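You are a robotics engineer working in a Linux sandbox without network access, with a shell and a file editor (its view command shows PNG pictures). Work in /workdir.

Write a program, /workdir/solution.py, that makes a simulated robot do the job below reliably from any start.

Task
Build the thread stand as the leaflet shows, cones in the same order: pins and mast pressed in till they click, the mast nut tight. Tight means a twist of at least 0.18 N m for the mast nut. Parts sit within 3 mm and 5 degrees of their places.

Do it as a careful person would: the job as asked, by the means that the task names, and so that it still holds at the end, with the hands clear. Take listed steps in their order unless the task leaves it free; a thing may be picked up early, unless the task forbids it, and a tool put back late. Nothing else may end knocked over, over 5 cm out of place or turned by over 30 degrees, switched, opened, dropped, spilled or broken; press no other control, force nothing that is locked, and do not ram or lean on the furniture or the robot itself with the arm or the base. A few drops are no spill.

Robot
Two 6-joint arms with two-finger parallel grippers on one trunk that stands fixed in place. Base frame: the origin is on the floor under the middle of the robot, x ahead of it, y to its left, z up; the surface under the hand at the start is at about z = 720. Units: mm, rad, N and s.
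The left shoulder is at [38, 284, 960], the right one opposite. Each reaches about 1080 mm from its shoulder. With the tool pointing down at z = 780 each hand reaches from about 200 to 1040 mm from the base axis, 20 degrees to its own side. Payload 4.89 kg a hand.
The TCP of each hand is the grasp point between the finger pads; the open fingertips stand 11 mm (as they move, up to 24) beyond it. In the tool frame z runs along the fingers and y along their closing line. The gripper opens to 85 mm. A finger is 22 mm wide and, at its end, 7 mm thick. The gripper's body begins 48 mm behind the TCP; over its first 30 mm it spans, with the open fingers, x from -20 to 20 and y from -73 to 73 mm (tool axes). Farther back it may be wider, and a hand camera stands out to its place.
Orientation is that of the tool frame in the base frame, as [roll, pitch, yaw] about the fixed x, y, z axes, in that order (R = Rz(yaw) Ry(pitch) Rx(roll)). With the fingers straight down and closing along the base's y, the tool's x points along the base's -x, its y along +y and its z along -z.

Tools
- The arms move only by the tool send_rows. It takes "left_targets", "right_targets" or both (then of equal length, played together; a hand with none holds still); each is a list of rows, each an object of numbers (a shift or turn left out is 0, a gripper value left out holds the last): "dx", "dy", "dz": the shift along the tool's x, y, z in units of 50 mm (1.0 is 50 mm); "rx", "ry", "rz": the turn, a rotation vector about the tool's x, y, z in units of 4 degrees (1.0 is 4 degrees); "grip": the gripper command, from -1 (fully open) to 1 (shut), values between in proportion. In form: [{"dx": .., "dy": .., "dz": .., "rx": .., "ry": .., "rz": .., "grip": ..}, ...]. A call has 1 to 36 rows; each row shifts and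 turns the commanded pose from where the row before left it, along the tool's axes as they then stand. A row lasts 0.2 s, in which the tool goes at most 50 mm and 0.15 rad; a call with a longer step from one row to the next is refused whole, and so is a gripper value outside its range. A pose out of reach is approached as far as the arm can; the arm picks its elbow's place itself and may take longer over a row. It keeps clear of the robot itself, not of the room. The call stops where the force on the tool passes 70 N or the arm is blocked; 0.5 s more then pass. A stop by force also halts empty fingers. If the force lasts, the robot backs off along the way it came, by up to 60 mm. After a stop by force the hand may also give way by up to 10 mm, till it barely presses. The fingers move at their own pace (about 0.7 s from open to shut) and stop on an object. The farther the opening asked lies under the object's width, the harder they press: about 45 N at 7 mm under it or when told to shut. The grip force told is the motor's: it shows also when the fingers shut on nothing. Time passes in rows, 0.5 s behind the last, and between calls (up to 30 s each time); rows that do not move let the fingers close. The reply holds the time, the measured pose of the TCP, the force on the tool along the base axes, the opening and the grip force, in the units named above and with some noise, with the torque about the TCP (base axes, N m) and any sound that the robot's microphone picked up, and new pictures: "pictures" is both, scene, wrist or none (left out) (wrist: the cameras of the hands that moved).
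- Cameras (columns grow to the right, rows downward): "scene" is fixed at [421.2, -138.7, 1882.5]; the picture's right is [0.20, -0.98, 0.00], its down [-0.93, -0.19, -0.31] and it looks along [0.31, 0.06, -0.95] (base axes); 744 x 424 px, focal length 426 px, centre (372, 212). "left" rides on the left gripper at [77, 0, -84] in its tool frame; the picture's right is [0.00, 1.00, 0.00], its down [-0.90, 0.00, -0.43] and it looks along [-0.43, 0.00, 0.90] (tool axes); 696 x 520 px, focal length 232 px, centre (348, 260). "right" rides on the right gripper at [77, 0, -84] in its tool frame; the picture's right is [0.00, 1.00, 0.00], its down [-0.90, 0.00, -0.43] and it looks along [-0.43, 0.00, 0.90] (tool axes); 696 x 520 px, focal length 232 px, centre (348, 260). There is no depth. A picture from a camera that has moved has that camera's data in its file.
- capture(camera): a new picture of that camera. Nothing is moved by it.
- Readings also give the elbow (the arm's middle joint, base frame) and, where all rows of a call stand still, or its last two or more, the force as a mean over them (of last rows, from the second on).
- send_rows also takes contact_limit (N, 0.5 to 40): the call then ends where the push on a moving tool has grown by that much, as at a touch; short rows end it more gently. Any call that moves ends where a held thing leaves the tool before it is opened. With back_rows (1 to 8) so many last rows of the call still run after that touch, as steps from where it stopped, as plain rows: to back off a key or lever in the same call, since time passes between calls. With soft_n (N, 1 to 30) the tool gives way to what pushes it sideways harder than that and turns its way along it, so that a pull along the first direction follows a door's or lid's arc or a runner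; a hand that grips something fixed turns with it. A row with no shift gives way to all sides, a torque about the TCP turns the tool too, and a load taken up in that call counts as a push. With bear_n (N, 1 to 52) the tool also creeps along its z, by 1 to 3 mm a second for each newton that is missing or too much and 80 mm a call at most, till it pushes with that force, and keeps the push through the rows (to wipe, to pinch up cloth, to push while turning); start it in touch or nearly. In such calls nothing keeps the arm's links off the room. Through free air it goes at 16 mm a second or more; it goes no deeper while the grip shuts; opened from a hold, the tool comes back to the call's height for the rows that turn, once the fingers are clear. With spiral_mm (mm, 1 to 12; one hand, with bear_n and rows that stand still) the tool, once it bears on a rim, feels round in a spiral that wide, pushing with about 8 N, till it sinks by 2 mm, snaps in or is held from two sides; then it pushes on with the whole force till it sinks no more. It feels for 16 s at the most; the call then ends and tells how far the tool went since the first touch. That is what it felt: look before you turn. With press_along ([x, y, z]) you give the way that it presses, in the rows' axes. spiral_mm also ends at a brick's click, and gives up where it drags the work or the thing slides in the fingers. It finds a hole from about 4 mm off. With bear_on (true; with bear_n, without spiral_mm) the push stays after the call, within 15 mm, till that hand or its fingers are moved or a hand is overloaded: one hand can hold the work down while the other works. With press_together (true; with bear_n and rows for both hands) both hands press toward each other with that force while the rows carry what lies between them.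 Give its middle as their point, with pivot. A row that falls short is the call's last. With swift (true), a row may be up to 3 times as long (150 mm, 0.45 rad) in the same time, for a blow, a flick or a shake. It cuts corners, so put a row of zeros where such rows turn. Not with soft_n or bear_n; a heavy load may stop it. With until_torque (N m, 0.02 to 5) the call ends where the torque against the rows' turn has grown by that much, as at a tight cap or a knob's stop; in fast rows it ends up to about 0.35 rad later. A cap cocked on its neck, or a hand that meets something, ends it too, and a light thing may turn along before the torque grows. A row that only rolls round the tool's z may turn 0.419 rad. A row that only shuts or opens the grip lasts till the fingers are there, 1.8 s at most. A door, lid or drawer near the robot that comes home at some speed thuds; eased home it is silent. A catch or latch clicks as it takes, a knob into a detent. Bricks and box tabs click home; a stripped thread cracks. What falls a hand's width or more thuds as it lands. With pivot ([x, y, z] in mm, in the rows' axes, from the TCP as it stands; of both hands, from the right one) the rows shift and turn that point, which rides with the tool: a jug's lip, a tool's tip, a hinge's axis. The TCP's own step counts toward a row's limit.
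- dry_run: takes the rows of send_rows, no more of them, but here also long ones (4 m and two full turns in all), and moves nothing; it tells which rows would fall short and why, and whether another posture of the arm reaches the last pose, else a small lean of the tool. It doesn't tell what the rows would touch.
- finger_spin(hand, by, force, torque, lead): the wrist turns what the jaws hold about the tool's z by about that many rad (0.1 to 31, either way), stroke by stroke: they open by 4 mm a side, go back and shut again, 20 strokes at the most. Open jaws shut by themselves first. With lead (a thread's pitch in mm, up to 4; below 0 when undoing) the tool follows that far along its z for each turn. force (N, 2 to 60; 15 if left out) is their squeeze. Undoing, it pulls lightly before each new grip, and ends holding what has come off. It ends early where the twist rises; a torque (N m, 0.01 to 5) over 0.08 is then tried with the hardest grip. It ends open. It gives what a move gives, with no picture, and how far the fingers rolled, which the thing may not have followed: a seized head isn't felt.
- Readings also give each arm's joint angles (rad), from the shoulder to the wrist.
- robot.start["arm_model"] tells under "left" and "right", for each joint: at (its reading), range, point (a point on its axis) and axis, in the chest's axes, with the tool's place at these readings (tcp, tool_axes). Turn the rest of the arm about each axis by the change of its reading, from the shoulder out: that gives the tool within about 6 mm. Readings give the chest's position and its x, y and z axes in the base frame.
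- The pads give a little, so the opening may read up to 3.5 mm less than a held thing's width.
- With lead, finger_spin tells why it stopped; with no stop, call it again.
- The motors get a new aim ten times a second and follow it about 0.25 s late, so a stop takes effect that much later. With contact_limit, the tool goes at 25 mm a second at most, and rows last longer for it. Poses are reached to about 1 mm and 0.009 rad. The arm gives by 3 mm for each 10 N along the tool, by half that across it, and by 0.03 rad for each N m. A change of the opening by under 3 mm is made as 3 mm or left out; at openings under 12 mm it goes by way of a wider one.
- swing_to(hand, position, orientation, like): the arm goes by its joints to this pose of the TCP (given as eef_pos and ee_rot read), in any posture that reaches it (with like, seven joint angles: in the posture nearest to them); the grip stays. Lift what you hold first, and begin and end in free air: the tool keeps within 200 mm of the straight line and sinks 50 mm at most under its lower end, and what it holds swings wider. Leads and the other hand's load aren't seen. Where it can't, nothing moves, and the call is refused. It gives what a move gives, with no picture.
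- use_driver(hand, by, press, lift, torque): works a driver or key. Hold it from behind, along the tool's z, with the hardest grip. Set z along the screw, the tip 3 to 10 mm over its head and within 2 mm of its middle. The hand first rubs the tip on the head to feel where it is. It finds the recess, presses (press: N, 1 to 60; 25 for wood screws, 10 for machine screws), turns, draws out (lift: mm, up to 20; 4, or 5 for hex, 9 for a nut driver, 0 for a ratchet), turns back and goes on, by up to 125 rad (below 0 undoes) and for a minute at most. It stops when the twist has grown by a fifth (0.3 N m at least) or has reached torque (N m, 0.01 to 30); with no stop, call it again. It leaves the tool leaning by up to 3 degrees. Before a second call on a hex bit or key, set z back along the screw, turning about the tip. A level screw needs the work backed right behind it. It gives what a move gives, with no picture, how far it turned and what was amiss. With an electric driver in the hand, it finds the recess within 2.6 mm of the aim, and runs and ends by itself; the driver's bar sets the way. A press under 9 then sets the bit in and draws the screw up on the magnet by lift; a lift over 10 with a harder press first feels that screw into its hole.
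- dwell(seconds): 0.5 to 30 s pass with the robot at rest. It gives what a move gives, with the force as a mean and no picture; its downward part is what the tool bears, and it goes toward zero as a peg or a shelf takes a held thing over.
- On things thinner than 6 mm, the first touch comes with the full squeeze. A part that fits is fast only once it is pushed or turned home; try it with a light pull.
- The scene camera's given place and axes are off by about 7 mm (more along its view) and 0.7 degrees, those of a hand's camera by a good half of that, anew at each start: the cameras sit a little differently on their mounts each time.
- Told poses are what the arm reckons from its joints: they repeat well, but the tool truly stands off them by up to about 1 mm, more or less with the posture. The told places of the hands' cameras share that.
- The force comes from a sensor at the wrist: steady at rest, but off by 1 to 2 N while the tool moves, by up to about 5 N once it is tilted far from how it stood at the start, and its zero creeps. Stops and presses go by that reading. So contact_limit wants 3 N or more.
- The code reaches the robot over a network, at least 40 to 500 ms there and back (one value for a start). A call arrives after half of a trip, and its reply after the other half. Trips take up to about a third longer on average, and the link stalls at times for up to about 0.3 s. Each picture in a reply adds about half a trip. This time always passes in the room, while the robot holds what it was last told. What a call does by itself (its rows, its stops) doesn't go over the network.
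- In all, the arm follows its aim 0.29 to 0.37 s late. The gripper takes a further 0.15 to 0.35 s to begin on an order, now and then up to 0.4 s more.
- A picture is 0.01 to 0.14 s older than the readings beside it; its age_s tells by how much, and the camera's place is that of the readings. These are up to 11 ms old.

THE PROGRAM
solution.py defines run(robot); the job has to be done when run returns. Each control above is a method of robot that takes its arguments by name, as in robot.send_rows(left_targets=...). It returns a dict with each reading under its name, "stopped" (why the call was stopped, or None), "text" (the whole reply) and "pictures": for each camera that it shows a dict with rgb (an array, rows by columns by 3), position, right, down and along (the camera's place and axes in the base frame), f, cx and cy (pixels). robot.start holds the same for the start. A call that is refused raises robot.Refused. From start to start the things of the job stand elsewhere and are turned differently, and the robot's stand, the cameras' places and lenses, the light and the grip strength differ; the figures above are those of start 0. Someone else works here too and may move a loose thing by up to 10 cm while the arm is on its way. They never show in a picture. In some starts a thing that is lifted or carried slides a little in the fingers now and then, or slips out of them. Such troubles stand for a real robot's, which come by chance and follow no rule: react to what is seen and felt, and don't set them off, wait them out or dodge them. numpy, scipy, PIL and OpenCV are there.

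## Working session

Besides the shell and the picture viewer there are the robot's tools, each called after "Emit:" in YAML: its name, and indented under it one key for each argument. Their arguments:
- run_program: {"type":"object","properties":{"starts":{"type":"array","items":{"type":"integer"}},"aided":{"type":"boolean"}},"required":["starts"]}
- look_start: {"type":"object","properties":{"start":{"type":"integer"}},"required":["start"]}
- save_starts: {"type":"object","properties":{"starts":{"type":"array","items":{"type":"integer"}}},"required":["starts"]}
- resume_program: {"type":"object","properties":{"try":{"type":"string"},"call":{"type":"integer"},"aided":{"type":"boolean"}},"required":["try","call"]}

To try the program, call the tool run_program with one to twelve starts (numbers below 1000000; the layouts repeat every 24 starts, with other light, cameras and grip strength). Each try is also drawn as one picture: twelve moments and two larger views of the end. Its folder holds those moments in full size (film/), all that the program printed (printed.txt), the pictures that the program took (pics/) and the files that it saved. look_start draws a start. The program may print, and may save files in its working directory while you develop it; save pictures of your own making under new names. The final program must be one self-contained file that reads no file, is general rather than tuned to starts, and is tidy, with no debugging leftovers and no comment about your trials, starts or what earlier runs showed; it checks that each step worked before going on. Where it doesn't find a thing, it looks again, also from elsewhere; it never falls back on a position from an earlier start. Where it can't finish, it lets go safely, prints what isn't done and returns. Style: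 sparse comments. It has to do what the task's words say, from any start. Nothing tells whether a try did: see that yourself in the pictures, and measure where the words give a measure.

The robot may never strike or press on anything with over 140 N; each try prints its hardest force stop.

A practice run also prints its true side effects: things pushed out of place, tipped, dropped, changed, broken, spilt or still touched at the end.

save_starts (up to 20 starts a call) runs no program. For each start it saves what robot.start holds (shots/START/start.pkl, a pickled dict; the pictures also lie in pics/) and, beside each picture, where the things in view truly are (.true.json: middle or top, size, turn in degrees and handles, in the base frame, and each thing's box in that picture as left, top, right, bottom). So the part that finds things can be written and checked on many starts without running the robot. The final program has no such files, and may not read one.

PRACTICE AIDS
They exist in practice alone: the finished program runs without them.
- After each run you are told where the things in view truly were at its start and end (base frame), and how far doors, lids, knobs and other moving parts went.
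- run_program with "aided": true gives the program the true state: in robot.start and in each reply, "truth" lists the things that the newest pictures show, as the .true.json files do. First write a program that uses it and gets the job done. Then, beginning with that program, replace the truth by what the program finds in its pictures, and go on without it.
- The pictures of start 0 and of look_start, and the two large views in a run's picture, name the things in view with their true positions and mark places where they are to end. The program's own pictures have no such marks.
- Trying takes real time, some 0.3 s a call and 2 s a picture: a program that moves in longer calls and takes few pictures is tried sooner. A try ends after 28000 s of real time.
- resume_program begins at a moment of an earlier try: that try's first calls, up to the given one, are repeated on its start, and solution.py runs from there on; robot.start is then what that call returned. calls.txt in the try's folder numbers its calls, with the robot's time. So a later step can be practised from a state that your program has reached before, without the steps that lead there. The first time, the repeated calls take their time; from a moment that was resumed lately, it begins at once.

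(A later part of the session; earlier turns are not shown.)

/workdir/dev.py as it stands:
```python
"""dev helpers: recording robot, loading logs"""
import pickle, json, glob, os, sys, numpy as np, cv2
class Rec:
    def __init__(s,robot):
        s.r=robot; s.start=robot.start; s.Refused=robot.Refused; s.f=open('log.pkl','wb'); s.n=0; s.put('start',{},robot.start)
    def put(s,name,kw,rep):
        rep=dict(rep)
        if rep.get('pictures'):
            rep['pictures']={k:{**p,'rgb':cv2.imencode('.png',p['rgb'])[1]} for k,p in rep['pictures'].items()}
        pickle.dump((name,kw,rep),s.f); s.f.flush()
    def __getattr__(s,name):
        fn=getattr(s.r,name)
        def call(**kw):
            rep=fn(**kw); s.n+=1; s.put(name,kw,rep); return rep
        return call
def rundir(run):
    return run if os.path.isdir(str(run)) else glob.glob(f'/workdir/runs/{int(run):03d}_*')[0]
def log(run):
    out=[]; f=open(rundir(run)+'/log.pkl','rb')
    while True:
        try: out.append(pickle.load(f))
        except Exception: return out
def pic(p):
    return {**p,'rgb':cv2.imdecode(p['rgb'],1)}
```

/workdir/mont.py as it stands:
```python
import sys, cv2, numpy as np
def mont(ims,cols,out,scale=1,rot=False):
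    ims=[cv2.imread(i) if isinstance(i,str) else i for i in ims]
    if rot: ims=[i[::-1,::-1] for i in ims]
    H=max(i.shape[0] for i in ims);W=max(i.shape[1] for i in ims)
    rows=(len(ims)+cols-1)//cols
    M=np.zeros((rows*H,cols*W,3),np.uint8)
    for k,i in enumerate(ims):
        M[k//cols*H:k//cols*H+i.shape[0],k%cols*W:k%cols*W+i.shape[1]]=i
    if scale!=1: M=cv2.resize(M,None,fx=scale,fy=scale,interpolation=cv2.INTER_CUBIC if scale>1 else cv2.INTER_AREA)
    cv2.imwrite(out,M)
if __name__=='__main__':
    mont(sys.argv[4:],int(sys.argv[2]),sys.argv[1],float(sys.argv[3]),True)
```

Emit:
run_program:
  starts: [37,38,39,40,41,42,43,44,45,46,47]
  aided: true

```text
start 37: the program ran to its end; ended at 77 s after 47 calls; force stops 0; side effects: none; picture: runs/013_start37/film.png
truly, at the start (base frame, mm): felt pad middle [753.0, -421.0, 741.0], turned -3.0 degrees; cone holder middle [912.0, 242.0, 740.0], turned 101.0 degrees; brown thread cone middle [951.0, 159.0, 778.0], turned -119.0 degrees; felt pad middle [749.0, -511.0, 741.0], turned -3.0 degrees; cone holder middle [790.0, 164.0, 740.0], turned 93.0 degrees; blue thread cone middle [1070.0, -42.0, 778.0], turned 51.0 degrees; felt pad middle [839.0, -425.0, 741.0], turned -3.0 degrees; cone holder middle [932.0, -173.0, 740.0], turned -59.0 degrees; yellow thread cone middle [980.0, 356.0, 778.0], turned -126.0 degrees; felt pad middle [835.0, -515.0, 741.0], turned -3.0 degrees; cone holder middle [867.0, 324.0, 740.0], turned -134.0 degrees; white thread cone middle [945.0, 23.0, 778.0], turned 60.0 degrees; thread guide middle [690.0, -56.0, 743.0], turned -90.0 degrees; spool pin middle [943.0, -329.0, 771.0], turned -1.0 degrees; spool pin middle [942.0, -374.0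, 771.0], turned -1.0 degrees; spool pin middle [941.0, -419.0, 771.0], turned -1.0 degrees
truly, at the end (base frame, mm): felt pad middle [753.0, -421.0, 741.0], turned -3.0 degrees; cone holder middle [912.0, 242.0, 740.0], turned 101.0 degrees; brown thread cone middle [951.0, 159.0, 778.0], turned -119.0 degrees; felt pad middle [749.0, -511.0, 741.0], turned -3.0 degrees; cone holder middle [790.0, 164.0, 740.0], turned 93.0 degrees; blue thread cone middle [1070.0, -42.0, 778.0], turned 51.0 degrees; felt pad middle [839.0, -425.0, 741.0], turned -3.0 degrees; cone holder middle [932.0, -173.0, 740.0], turned -59.0 degrees; yellow thread cone middle [980.0, 356.0, 778.0], turned -126.0 degrees; felt pad middle [835.0, -515.0, 741.0], turned -3.0 degrees; cone holder middle [867.0, 324.0, 740.0], turned -134.0 degrees; white thread cone middle [945.0, 23.0, 778.0], turned 60.0 degrees; thread guide middle [690.0, -56.0, 743.0], turned -90.0 degrees; spool pin middle [943.0, -329.0, 771.0], turned -1.0 degrees; spool pin middle [942.0, -374.0, 771.0], turned -1.0 degrees; spool pin middle [941.0, -419.0, 771.0], turned -1.0 degrees

start 38: the program ran to its end; ended at 92 s after 47 calls; force stops 0; side effects: none; picture: runs/013_start38/film.png
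truly, at the start (base frame, mm): felt pad middle [768.0, -228.0, 741.0], turned -7.0 degrees; cone holder middle [1049.0, 130.0, 740.0], turned 23.0 degrees; brown thread cone middle [921.0, 273.0, 778.0], turned 99.0 degrees; felt pad middle [757.0, -317.0, 741.0], turned -7.0 degrees; cone holder middle [562.0, 260.0, 740.0], turned -128.0 degrees; blue thread cone middle [798.0, 275.0, 778.0], turned 179.0 degrees; felt pad middle [854.0, -238.0, 741.0], turned -7.0 degrees; cone holder middle [1040.0, 43.0, 740.0], turned -111.0 degrees; yellow thread cone middle [788.0, 381.0, 778.0], turned -34.0 degrees; felt pad middle [842.0, -328.0, 741.0], turned -7.0 degrees; cone holder middle [994.0, 343.0, 740.0], turned -4.0 degrees; white thread cone middle [668.0, 240.0, 778.0], turned -56.0 degrees; thread guide middle [653.0, 5.0, 743.0], turned -74.0 degrees; spool pin middle [938.0, -197.0, 771.0], turned 1.0 degrees; spool pin middle [939.0, -242.0, 771.0], turned 1.0 degrees; spool pin middle [940.0, -287.0, 771.0], turned 1.0 degrees
truly, at the end (base frame, mm): felt pad middle [768.0, -228.0, 741.0], turned -7.0 degrees; cone holder middle [1049.0, 130.0, 740.0], turned 23.0 degrees; brown thread cone middle [921.0, 273.0, 778.0], turned 99.0 degrees; felt pad middle [757.0, -317.0, 741.0], turned -7.0 degrees; cone holder middle [562.0, 260.0, 740.0], turned -128.0 degrees; blue thread cone middle [798.0, 275.0, 778.0], turned 179.0 degrees; felt pad middle [854.0, -238.0, 741.0], turned -7.0 degrees; cone holder middle [1040.0, 43.0, 740.0], turned -111.0 degrees; yellow thread cone middle [788.0, 381.0, 778.0], turned -34.0 degrees; felt pad middle [842.0, -328.0, 741.0], turned -7.0 degrees; cone holder middle [994.0, 343.0, 740.0], turned -4.0 degrees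; white thread cone middle [668.0, 240.0, 778.0], turned -56.0 degrees; thread guide middle [653.0, 5.0, 743.0], turned -74.0 degrees; spool pin middle [938.0, -197.0, 771.0], turned 1.0 degrees; spool pin middle [939.0, -242.0, 771.0], turned 1.0 degrees; spool pin middle [940.0, -287.0, 771.0], turned 1.0 degrees

start 39: the program ran to its end; ended at 91 s after 47 calls; force stops 0; side effects: none; picture: runs/013_start39/film.png
truly, at the start (base frame, mm): felt pad middle [718.0, -285.0, 741.0], turned 8.0 degrees; cone holder middle [873.0, 482.0, 740.0], turned 52.0 degrees; brown thread cone middle [613.0, 280.0, 778.0], turned 49.0 degrees; felt pad middle [730.0, -374.0, 741.0], turned 8.0 degrees; cone holder middle [666.0, 177.0, 740.0], turned 18.0 degrees; blue thread cone middle [749.0, 236.0, 778.0], turned -30.0 degrees; felt pad middle [803.0, -274.0, 741.0], turned 8.0 degrees; cone holder middle [633.0, -118.0, 740.0], turned 174.0 degrees; yellow thread cone middle [848.0, 311.0, 778.0], turned -71.0 degrees; felt pad middle [815.0, -363.0, 741.0], turned 8.0 degrees; cone holder middle [1031.0, 92.0, 740.0], turned -56.0 degrees; white thread cone middle [943.0, 337.0, 778.0], turned -78.0 degrees; thread guide middle [710.0, -52.0, 743.0], turned -87.0 degrees; spool pin middle [913.0, -284.0, 771.0], turned 1.0 degrees; spool pin middle [914.0, -329.0, 771.0], turned 1.0 degrees; spool pin middle [915.0, -374.0, 771.0], turned 1.0 degrees
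truly, at the end (base frame, mm): felt pad middle [718.0, -285.0, 741.0], turned 8.0 degrees; cone holder middle [873.0, 482.0, 740.0], turned 52.0 degrees; brown thread cone middle [613.0, 280.0, 778.0], turned 49.0 degrees; felt pad middle [730.0, -374.0, 741.0], turned 8.0 degrees; cone holder middle [666.0, 177.0, 740.0], turned 18.0 degrees; blue thread cone middle [749.0, 236.0, 778.0], turned -30.0 degrees; felt pad middle [803.0, -274.0, 741.0], turned 8.0 degrees; cone holder middle [633.0, -118.0, 740.0], turned 174.0 degrees; yellow thread cone middle [848.0, 311.0, 778.0], turned -71.0 degrees; felt pad middle [815.0, -363.0, 741.0], turned 8.0 degrees; cone holder middle [1031.0, 92.0, 740.0], turned -56.0 degrees; white thread cone middle [943.0, 337.0, 778.0], turned -78.0 degrees; thread guide middle [710.0, -52.0, 743.0], turned -87.0 degrees; spool pin middle [913.0, -284.0, 771.0], turned 1.0 degrees; spool pin middle [914.0, -329.0, 771.0], turned 1.0 degrees; spool pin middle [915.0, -374.0, 771.0], turned 1.0 degrees

start 40: the program ran to its end; ended at 77 s after 47 calls; force stops 0; side effects: none; picture: runs/013_start40/film.png
truly, at the start (base frame, mm): felt pad middle [726.0, -324.0, 741.0], turned -3.0 degrees; cone holder middle [615.0, 166.0, 740.0], turned -111.0 degrees; brown thread cone middle [979.0, 471.0, 778.0], turned 98.0 degrees; felt pad middle [721.0, -414.0, 741.0], turned -3.0 degrees; cone holder middle [689.0, 228.0, 740.0], turned 154.0 degrees; blue thread cone middle [620.0, 327.0, 778.0], turned 89.0 degrees; felt pad middle [812.0, -329.0, 741.0], turned -3.0 degrees; cone holder middle [893.0, 50.0, 740.0], turned 104.0 degrees; yellow thread cone middle [1074.0, 274.0, 778.0], turned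 113.0 degrees; felt pad middle [807.0, -418.0, 741.0], turned -3.0 degrees; cone holder middle [980.0, -59.0, 740.0], turned 144.0 degrees; white thread cone middle [865.0, 289.0, 778.0], turned -90.0 degrees; thread guide middle [667.0, -27.0, 743.0], turned -65.0 degrees; spool pin middle [925.0, -291.0, 771.0], turned 0.0 degrees; spool pin middle [925.0, -336.0, 771.0], turned 0.0 degrees; spool pin middle [925.0, -381.0, 771.0], turned 0.0 degrees
truly, at the end (base frame, mm): felt pad middle [726.0, -324.0, 741.0], turned -3.0 degrees; cone holder middle [615.0, 166.0, 740.0], turned -111.0 degrees; brown thread cone middle [979.0, 471.0, 778.0], turned 98.0 degrees; felt pad middle [721.0, -414.0, 741.0], turned -3.0 degrees; cone holder middle [689.0, 228.0, 740.0], turned 154.0 degrees; blue thread cone middle [620.0, 327.0, 778.0], turned 89.0 degrees; felt pad middle [812.0, -329.0, 741.0], turned -3.0 degrees; cone holder middle [893.0, 50.0, 740.0], turned 104.0 degrees; yellow thread cone middle [1074.0, 274.0, 778.0], turned 113.0 degrees; felt pad middle [807.0, -418.0, 741.0], turned -3.0 degrees; cone holder middle [980.0, -59.0, 740.0], turned 144.0 degrees; white thread cone middle [865.0, 289.0, 778.0], turned -90.0 degrees; thread guide middle [667.0, -27.0, 743.0], turned -65.0 degrees; spool pin middle [925.0, -291.0, 771.0], turned 0.0 degrees; spool pin middle [925.0, -336.0, 771.0], turned 0.0 degrees; spool pin middle [925.0, -381.0, 771.0], turned 0.0 degrees

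start 41: the program ran to its end; ended at 94 s after 47 calls; force stops 0; side effects: none; picture: runs/013_start41/film.png
truly, at the start (base frame, mm): felt pad middle [719.0, -254.0, 741.0], turned -20.0 degrees; cone holder middle [904.0, 265.0, 740.0], turned -84.0 degrees; brown thread cone middle [903.0, 156.0, 778.0], turned 15.0 degrees; felt pad middle [688.0, -338.0, 741.0], turned -20.0 degrees; cone holder middle [774.0, 288.0, 740.0], turned -158.0 degrees; blue thread cone middle [958.0, -29.0, 778.0], turned 107.0 degrees; felt pad middle [799.0, -283.0, 741.0], turned -20.0 degrees; cone holder middle [1009.0, 304.0, 740.0], turned 7.0 degrees; yellow thread cone middle [616.0, 324.0, 778.0], turned -25.0 degrees; felt pad middle [768.0, -368.0, 741.0], turned -20.0 degrees; cone holder middle [565.0, 222.0, 740.0], turned 59.0 degrees; white thread cone middle [892.0, 347.0, 778.0], turned 139.0 degrees; thread guide middle [647.0, 0.0, 743.0], turned -95.0 degrees; spool pin middle [917.0, -226.0, 771.0], turned 2.0 degrees; spool pin middle [918.0, -271.0, 771.0], turned 2.0 degrees; spool pin middle [920.0, -316.0, 771.0], turned 2.0 degrees
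truly, at the end (base frame, mm): felt pad middle [719.0, -254.0, 741.0], turned -20.0 degrees; cone holder middle [904.0, 265.0, 740.0], turned -84.0 degrees; brown thread cone middle [903.0, 156.0, 778.0], turned 15.0 degrees; felt pad middle [688.0, -338.0, 741.0], turned -20.0 degrees; cone holder middle [774.0, 288.0, 740.0], turned -158.0 degrees; blue thread cone middle [958.0, -29.0, 778.0], turned 107.0 degrees; felt pad middle [799.0, -283.0, 741.0], turned -20.0 degrees; cone holder middle [1009.0, 304.0, 740.0], turned 7.0 degrees; yellow thread cone middle [616.0, 324.0, 778.0], turned -25.0 degrees; felt pad middle [768.0, -368.0, 741.0], turned -20.0 degrees; cone holder middle [565.0, 222.0, 740.0], turned 59.0 degrees; white thread cone middle [892.0, 347.0, 778.0], turned 139.0 degrees; thread guide middle [647.0, 0.0, 743.0], turned -95.0 degrees; spool pin middle [917.0, -226.0, 771.0], turned 2.0 degrees; spool pin middle [918.0, -271.0, 771.0], turned 2.0 degrees; spool pin middle [920.0, -316.0, 771.0], turned 2.0 degrees

start 42: the program ran to its end; ended at 80 s after 47 calls; force stops 0; side effects: none; picture: runs/013_start42/film.png
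truly, at the start (base frame, mm): felt pad middle [722.0, -161.0, 741.0], turned 0.0 degrees; cone holder middle [632.0, -27.0, 740.0], turned 70.0 degrees; brown thread cone middle [1009.0, 168.0, 778.0], turned 84.0 degrees; felt pad middle [722.0, -251.0, 741.0], turned 0.0 degrees; cone holder middle [746.0, 317.0, 740.0], turned -109.0 degrees; blue thread cone middle [912.0, 529.0, 778.0], turned -176.0 degrees; felt pad middle [808.0, -161.0, 741.0], turned 0.0 degrees; cone holder middle [947.0, 43.0, 740.0], turned -85.0 degrees; yellow thread cone middle [1064.0, 429.0, 778.0], turned 125.0 degrees; felt pad middle [808.0, -251.0, 741.0], turned 0.0 degrees; cone holder middle [976.0, 319.0, 740.0], turned 140.0 degrees; white thread cone middle [573.0, 334.0, 778.0], turned 53.0 degrees; thread guide middle [707.0, 55.0, 743.0], turned -91.0 degrees; spool pin middle [936.0, -172.0, 771.0], turned 1.0 degrees; spool pin middle [937.0, -217.0, 771.0], turned 1.0 degrees; spool pin middle [938.0, -262.0, 771.0], turned 1.0 degrees
truly, at the end (base frame, mm): felt pad middle [722.0, -161.0, 741.0], turned 0.0 degrees; cone holder middle [632.0, -27.0, 740.0], turned 70.0 degrees; brown thread cone middle [1009.0, 168.0, 778.0], turned 84.0 degrees; felt pad middle [722.0, -251.0, 741.0], turned 0.0 degrees; cone holder middle [746.0, 317.0, 740.0], turned -109.0 degrees; blue thread cone middle [912.0, 529.0, 778.0], turned -176.0 degrees; felt pad middle [808.0, -161.0, 741.0], turned 0.0 degrees; cone holder middle [947.0, 43.0, 740.0], turned -85.0 degrees; yellow thread cone middle [1064.0, 429.0, 778.0], turned 125.0 degrees; felt pad middle [808.0, -251.0, 741.0], turned 0.0 degrees; cone holder middle [976.0, 319.0, 740.0], turned 140.0 degrees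; white thread cone middle [573.0, 334.0, 778.0], turned 53.0 degrees; thread guide middle [707.0, 55.0, 743.0], turned -91.0 degrees; spool pin middle [936.0, -172.0, 771.0], turned 1.0 degrees; spool pin middle [937.0, -217.0, 771.0], turned 1.0 degrees; spool pin middle [938.0, -262.0, 771.0], turned 1.0 degrees

start 43: the program ran to its end; ended at 76 s after 47 calls; force stops 0; side effects: none; picture: runs/013_start43/film.png
truly, at the start (base frame, mm): felt pad middle [693.0, -345.0, 741.0], turned 13.0 degrees; cone holder middle [951.0, -76.0, 740.0], turned -96.0 degrees; brown thread cone middle [1067.0, 115.0, 778.0], turned -169.0 degrees; felt pad middle [713.0, -433.0, 741.0], turned 13.0 degrees; cone holder middle [776.0, 200.0, 740.0], turned -84.0 degrees; blue thread cone middle [649.0, 241.0, 778.0], turned -45.0 degrees; felt pad middle [777.0, -326.0, 741.0], turned 13.0 degrees; cone holder middle [932.0, 322.0, 740.0], turned 166.0 degrees; yellow thread cone middle [865.0, 94.0, 778.0], turned 102.0 degrees; felt pad middle [797.0, -414.0, 741.0], turned 13.0 degrees; cone holder middle [632.0, 352.0, 740.0], turned 105.0 degrees; white thread cone middle [970.0, 34.0, 778.0], turned -175.0 degrees; thread guide middle [660.0, 29.0, 743.0], turned -92.0 degrees; spool pin middle [898.0, -192.0, 771.0], turned -1.0 degrees; spool pin middle [897.0, -237.0, 771.0], turned -1.0 degrees; spool pin middle [896.0, -282.0, 771.0], turned -1.0 degrees
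truly, at the end (base frame, mm): felt pad middle [693.0, -345.0, 741.0], turned 13.0 degrees; cone holder middle [951.0, -76.0, 740.0], turned -96.0 degrees; brown thread cone middle [1067.0, 115.0, 778.0], turned -169.0 degrees; felt pad middle [713.0, -433.0, 741.0], turned 13.0 degrees; cone holder middle [776.0, 200.0, 740.0], turned -84.0 degrees; blue thread cone middle [649.0, 241.0, 778.0], turned -45.0 degrees; felt pad middle [777.0, -326.0, 741.0], turned 13.0 degrees; cone holder middle [932.0, 322.0, 740.0], turned 166.0 degrees; yellow thread cone middle [865.0, 94.0, 778.0], turned 102.0 degrees; felt pad middle [797.0, -414.0, 741.0], turned 13.0 degrees; cone holder middle [632.0, 352.0, 740.0], turned 105.0 degrees; white thread cone middle [970.0, 34.0, 778.0], turned -175.0 degrees; thread guide middle [660.0, 29.0, 743.0], turned -92.0 degrees; spool pin middle [898.0, -192.0, 771.0], turned -1.0 degrees; spool pin middle [897.0, -237.0, 771.0], turned -1.0 degrees; spool pin middle [896.0, -282.0, 771.0], turned -1.0 degrees

start 44: the program ran to its end; ended at 97 s after 47 calls; force stops 0; side effects: none; picture: runs/013_start44/film.png
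truly, at the start (base frame, mm): felt pad middle [736.0, -227.0, 741.0], turned -4.0 degrees; cone holder middle [638.0, 329.0, 740.0], turned 66.0 degrees; brown thread cone middle [799.0, 329.0, 778.0], turned -146.0 degrees; felt pad middle [729.0, -317.0, 741.0], turned -4.0 degrees; cone holder middle [921.0, 433.0, 740.0], turned -41.0 degrees; blue thread cone middle [948.0, 525.0, 778.0], turned -160.0 degrees; felt pad middle [822.0, -234.0, 741.0], turned -4.0 degrees; cone holder middle [717.0, 254.0, 740.0], turned -166.0 degrees; yellow thread cone middle [1012.0, 254.0, 778.0], turned 50.0 degrees; felt pad middle [815.0, -323.0, 741.0], turned -4.0 degrees; cone holder middle [796.0, 456.0, 740.0], turned -111.0 degrees; white thread cone middle [615.0, 237.0, 778.0], turned 60.0 degrees; thread guide middle [706.0, 56.0, 743.0], turned -86.0 degrees; spool pin middle [919.0, -223.0, 771.0], turned 1.0 degrees; spool pin middle [920.0, -268.0, 771.0], turned 1.0 degrees; spool pin middle [921.0, -312.0, 771.0], turned 1.0 degrees
truly, at the end (base frame, mm): felt pad middle [736.0, -227.0, 741.0], turned -4.0 degrees; cone holder middle [638.0, 329.0, 740.0], turned 66.0 degrees; brown thread cone middle [799.0, 329.0, 778.0], turned -146.0 degrees; felt pad middle [729.0, -317.0, 741.0], turned -4.0 degrees; cone holder middle [921.0, 433.0, 740.0], turned -41.0 degrees; blue thread cone middle [948.0, 525.0, 778.0], turned -160.0 degrees; felt pad middle [822.0, -234.0, 741.0], turned -4.0 degrees; cone holder middle [717.0, 254.0, 740.0], turned -166.0 degrees; yellow thread cone middle [1012.0, 254.0, 778.0], turned 50.0 degrees; felt pad middle [815.0, -323.0, 741.0], turned -4.0 degrees; cone holder middle [796.0, 456.0, 740.0], turned -111.0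 degrees; white thread cone middle [615.0, 237.0, 778.0], turned 60.0 degrees; thread guide middle [706.0, 56.0, 743.0], turned -86.0 degrees; spool pin middle [919.0, -223.0, 771.0], turned 1.0 degrees; spool pin middle [920.0, -268.0, 771.0], turned 1.0 degrees; spool pin middle [921.0, -312.0, 771.0], turned 1.0 degrees

start 45: the program ran to its end; ended at 80 s after 47 calls; force stops 0; side effects: none; picture: runs/013_start45/film.png
truly, at the start (base frame, mm): felt pad middle [694.0, -326.0, 741.0], turned 3.0 degrees; cone holder middle [863.0, 148.0, 740.0], turned 87.0 degrees; brown thread cone middle [994.0, 101.0, 778.0], turned 12.0 degrees; felt pad middle [699.0, -416.0, 741.0], turned 3.0 degrees; cone holder middle [806.0, 324.0, 740.0], turned 4.0 degrees; blue thread cone middle [959.0, 506.0, 778.0], turned -123.0 degrees; felt pad middle [780.0, -321.0, 741.0], turned 3.0 degrees; cone holder middle [781.0, 437.0, 740.0], turned -14.0 degrees; yellow thread cone middle [1055.0, 277.0, 778.0], turned -25.0 degrees; felt pad middle [785.0, -411.0, 741.0], turned 3.0 degrees; cone holder middle [573.0, 254.0, 740.0], turned 159.0 degrees; white thread cone middle [787.0, 246.0, 778.0], turned -72.0 degrees; thread guide middle [609.0, -12.0, 743.0], turned -77.0 degrees; spool pin middle [883.0, -182.0, 771.0], turned -3.0 degrees; spool pin middle [880.0, -227.0, 771.0], turned -3.0 degrees; spool pin middle [877.0, -272.0, 771.0], turned -3.0 degrees
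truly, at the end (base frame, mm): felt pad middle [694.0, -326.0, 741.0], turned 3.0 degrees; cone holder middle [863.0, 148.0, 740.0], turned 87.0 degrees; brown thread cone middle [994.0, 101.0, 778.0], turned 12.0 degrees; felt pad middle [699.0, -416.0, 741.0], turned 3.0 degrees; cone holder middle [806.0, 324.0, 740.0], turned 4.0 degrees; blue thread cone middle [959.0, 506.0, 778.0], turned -123.0 degrees; felt pad middle [780.0, -321.0, 741.0], turned 3.0 degrees; cone holder middle [781.0, 437.0, 740.0], turned -14.0 degrees; yellow thread cone middle [1055.0, 277.0, 778.0], turned -25.0 degrees; felt pad middle [785.0, -411.0, 741.0], turned 3.0 degrees; cone holder middle [573.0, 254.0, 740.0], turned 159.0 degrees; white thread cone middle [787.0, 246.0, 778.0], turned -72.0 degrees; thread guide middle [609.0, -12.0, 743.0], turned -77.0 degrees; spool pin middle [883.0, -182.0, 771.0], turned -3.0 degrees; spool pin middle [880.0, -227.0, 771.0], turned -3.0 degrees; spool pin middle [877.0, -272.0, 771.0], turned -3.0 degrees

start 46: the program ran to its end; ended at 82 s after 47 calls; force stops 0; side effects: none; picture: runs/013_start46/film.png
truly, at the start (base frame, mm): felt pad middle [655.0, -260.0, 741.0], turned 17.0 degrees; cone holder middle [835.0, 260.0, 740.0], turned -7.0 degrees; brown thread cone middle [999.0, 390.0, 778.0], turned -59.0 degrees; felt pad middle [682.0, -346.0, 741.0], turned 17.0 degrees; cone holder middle [673.0, 493.0, 740.0], turned -6.0 degrees; blue thread cone middle [969.0, 151.0, 778.0], turned 4.0 degrees; felt pad middle [737.0, -235.0, 741.0], turned 17.0 degrees; cone holder middle [834.0, 116.0, 740.0], turned -152.0 degrees; yellow thread cone middle [854.0, 356.0, 778.0], turned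 170.0 degrees; felt pad middle [764.0, -321.0, 741.0], turned 17.0 degrees; cone holder middle [650.0, 203.0, 740.0], turned 67.0 degrees; white thread cone middle [870.0, 496.0, 778.0], turned -45.0 degrees; thread guide middle [624.0, -4.0, 743.0], turned -99.0 degrees; spool pin middle [885.0, -255.0, 771.0], turned 3.0 degrees; spool pin middle [887.0, -300.0, 771.0], turned 3.0 degrees; spool pin middle [890.0, -345.0, 771.0], turned 3.0 degrees
truly, at the end (base frame, mm): felt pad middle [655.0, -260.0, 741.0], turned 17.0 degrees; cone holder middle [835.0, 260.0, 740.0], turned -7.0 degrees; brown thread cone middle [999.0, 390.0, 778.0], turned -59.0 degrees; felt pad middle [682.0, -346.0, 741.0], turned 17.0 degrees; cone holder middle [673.0, 493.0, 740.0], turned -6.0 degrees; blue thread cone middle [969.0, 151.0, 778.0], turned 4.0 degrees; felt pad middle [737.0, -235.0, 741.0], turned 17.0 degrees; cone holder middle [834.0, 116.0, 740.0], turned -152.0 degrees; yellow thread cone middle [854.0, 356.0, 778.0], turned 170.0 degrees; felt pad middle [764.0, -321.0, 741.0], turned 17.0 degrees; cone holder middle [650.0, 203.0, 740.0], turned 67.0 degrees; white thread cone middle [870.0, 496.0, 778.0], turned -45.0 degrees; thread guide middle [624.0, -4.0, 743.0], turned -99.0 degrees; spool pin middle [885.0, -255.0, 771.0], turned 3.0 degrees; spool pin middle [887.0, -300.0, 771.0], turned 3.0 degrees; spool pin middle [890.0, -345.0, 771.0], turned 3.0 degrees

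start 47: the program ran to its end; ended at 79 s after 47 calls; force stops 0; side effects: none; picture: runs/013_start47/film.png
truly, at the start (base frame, mm): felt pad middle [720.0, -326.0, 741.0], turned 6.0 degrees; cone holder middle [661.0, -47.0, 740.0], turned 17.0 degrees; brown thread cone middle [969.0, 274.0, 778.0], turned -102.0 degrees; felt pad middle [729.0, -416.0, 741.0], turned 6.0 degrees; cone holder middle [628.0, 328.0, 740.0], turned -50.0 degrees; blue thread cone middle [695.0, 231.0, 778.0], turned -72.0 degrees; felt pad middle [806.0, -318.0, 741.0], turned 6.0 degrees; cone holder middle [1041.0, 75.0, 740.0], turned -162.0 degrees; yellow thread cone middle [923.0, 439.0, 778.0], turned -111.0 degrees; felt pad middle [815.0, -407.0, 741.0], turned 6.0 degrees; cone holder middle [833.0, 209.0, 740.0], turned 155.0 degrees; white thread cone middle [853.0, 345.0, 778.0], turned -34.0 degrees; thread guide middle [757.0, 2.0, 743.0], turned -93.0 degrees; spool pin middle [980.0, -290.0, 771.0], turned -3.0 degrees; spool pin middle [977.0, -335.0, 771.0], turned -3.0 degrees; spool pin middle [975.0, -380.0, 771.0], turned -3.0 degrees
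truly, at the end (base frame, mm): felt pad middle [720.0, -326.0, 741.0], turned 6.0 degrees; cone holder middle [661.0, -47.0, 740.0], turned 17.0 degrees; brown thread cone middle [969.0, 274.0, 778.0], turned -102.0 degrees; felt pad middle [729.0, -416.0, 741.0], turned 6.0 degrees; cone holder middle [628.0, 328.0, 740.0], turned -50.0 degrees; blue thread cone middle [695.0, 231.0, 778.0], turned -72.0 degrees; felt pad middle [806.0, -318.0, 741.0], turned 6.0 degrees; cone holder middle [1041.0, 75.0, 740.0], turned -162.0 degrees; yellow thread cone middle [923.0, 439.0, 778.0], turned -111.0 degrees; felt pad middle [815.0, -407.0, 741.0], turned 6.0 degrees; cone holder middle [833.0, 209.0, 740.0], turned 155.0 degrees; white thread cone middle [853.0, 345.0, 778.0], turned -34.0 degrees; thread guide middle [757.0, 2.0, 743.0], turned -93.0 degrees; spool pin middle [980.0, -290.0, 771.0], turned -3.0 degrees; spool pin middle [977.0, -335.0, 771.0], turned -3.0 degrees; spool pin middle [975.0, -380.0, 771.0], turned -3.0 degrees
```

```bash
cd /workdir && cat > data.py <<'E'
import dev, glob, pickle, json, numpy as np
def survey(start):
    d=glob.glob(f'/workdir/runs/01[123]_start{start}')[0]
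    out={'left':[],'right':[],'scene':[]}; truth={}
    for name,kw,rep in dev.log(d):
        for t in rep.get('truth',[]) or []: truth[(t['name'],round(t['centre'][0]/8),round(t['centre'][1]/8))]=t
        if name=='capture': out[kw['camera']].append(dev.pic(rep['pictures'][kw['camera']]))
    return out,list(truth.values())
E
python - <<'E'
import sys; sys.path.insert(0,'/workdir')
import data, collections
from mont import mont
for s in range(24,48):
    try: o,t=data.survey(s)
    except Exception as e: print(s,e); continue
    print(s,dict(collections.Counter(x['name'] for x in t if 'thread cone' not in x['name'])),[x['centre'][:2] for x in t if 'mast' in x['name'] or 'base' in x['name']])
o,t=data.survey(29)
mont([p['rgb'][::-1,::-1,::-1] for p in o['left'][:4]+o['right'][:5]],3,'/workdir/v/a.png',0.95)
E
```

```text
24 {'felt pad': 4, 'cone holder': 4, 'thread guide': 1, 'spool pin': 3} []
25 {'felt pad': 4, 'cone holder': 4, 'thread guide': 1, 'spool pin': 3} []
26 {'felt pad': 4, 'cone holder': 4, 'thread guide': 1, 'spool pin': 3} []
27 {'felt pad': 4, 'cone holder': 4, 'thread guide': 1, 'spool pin': 3} []
28 {'felt pad': 4, 'cone holder': 4, 'thread guide': 1, 'spool pin': 3} []
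29 {'felt pad': 4, 'cone holder': 4, 'thread guide': 1, 'spool pin': 3} []
30 {'felt pad': 4, 'cone holder': 4, 'thread guide': 1, 'spool pin': 3} []
31 {'felt pad': 4, 'cone holder': 4, 'thread guide': 1, 'spool pin': 3} []
32 {'felt pad': 4, 'cone holder': 4, 'thread guide': 1, 'spool pin': 4} []
33 {'felt pad': 4, 'cone holder': 4, 'thread guide': 1, 'spool pin': 3} []
34 {'felt pad': 4, 'cone holder': 4, 'thread guide': 1, 'spool pin': 3} []
35 {'felt pad': 4, 'cone holder': 4, 'thread guide': 1, 'spool pin': 3} []
36 {'felt pad': 4, 'cone holder': 4, 'thread guide': 1, 'spool pin': 3} []
37 {'felt pad': 4, 'cone holder': 4, 'thread guide': 1, 'spool pin': 3} []
38 {'felt pad': 4, 'cone holder': 4, 'thread guide': 1, 'spool pin': 3} []
39 {'felt pad': 4, 'cone holder': 4, 'thread guide': 1, 'spool pin': 3} []
40 {'felt pad': 4, 'cone holder': 4, 'thread guide': 1, 'spool pin': 4, 'mast': 1} [[925.0, -476.0]]
41 {'felt pad': 4, 'cone holder': 4, 'thread guide': 1, 'spool pin': 3} []
42 {'felt pad': 4, 'cone holder': 4, 'thread guide': 1, 'spool pin': 3} []
43 {'felt pad': 4, 'cone holder': 4, 'thread guide': 1, 'spool pin': 3} []
44 {'felt pad': 4, 'cone holder': 4, 'thread guide': 1, 'spool pin': 3} []
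45 {'felt pad': 4, 'cone holder': 4, 'thread guide': 1, 'spool pin': 3} []
46 {'felt pad': 4, 'cone holder': 4, 'thread guide': 1, 'spool pin': 3} []
47 {'felt pad': 4, 'cone holder': 4, 'thread guide': 1, 'spool pin': 3} []
```

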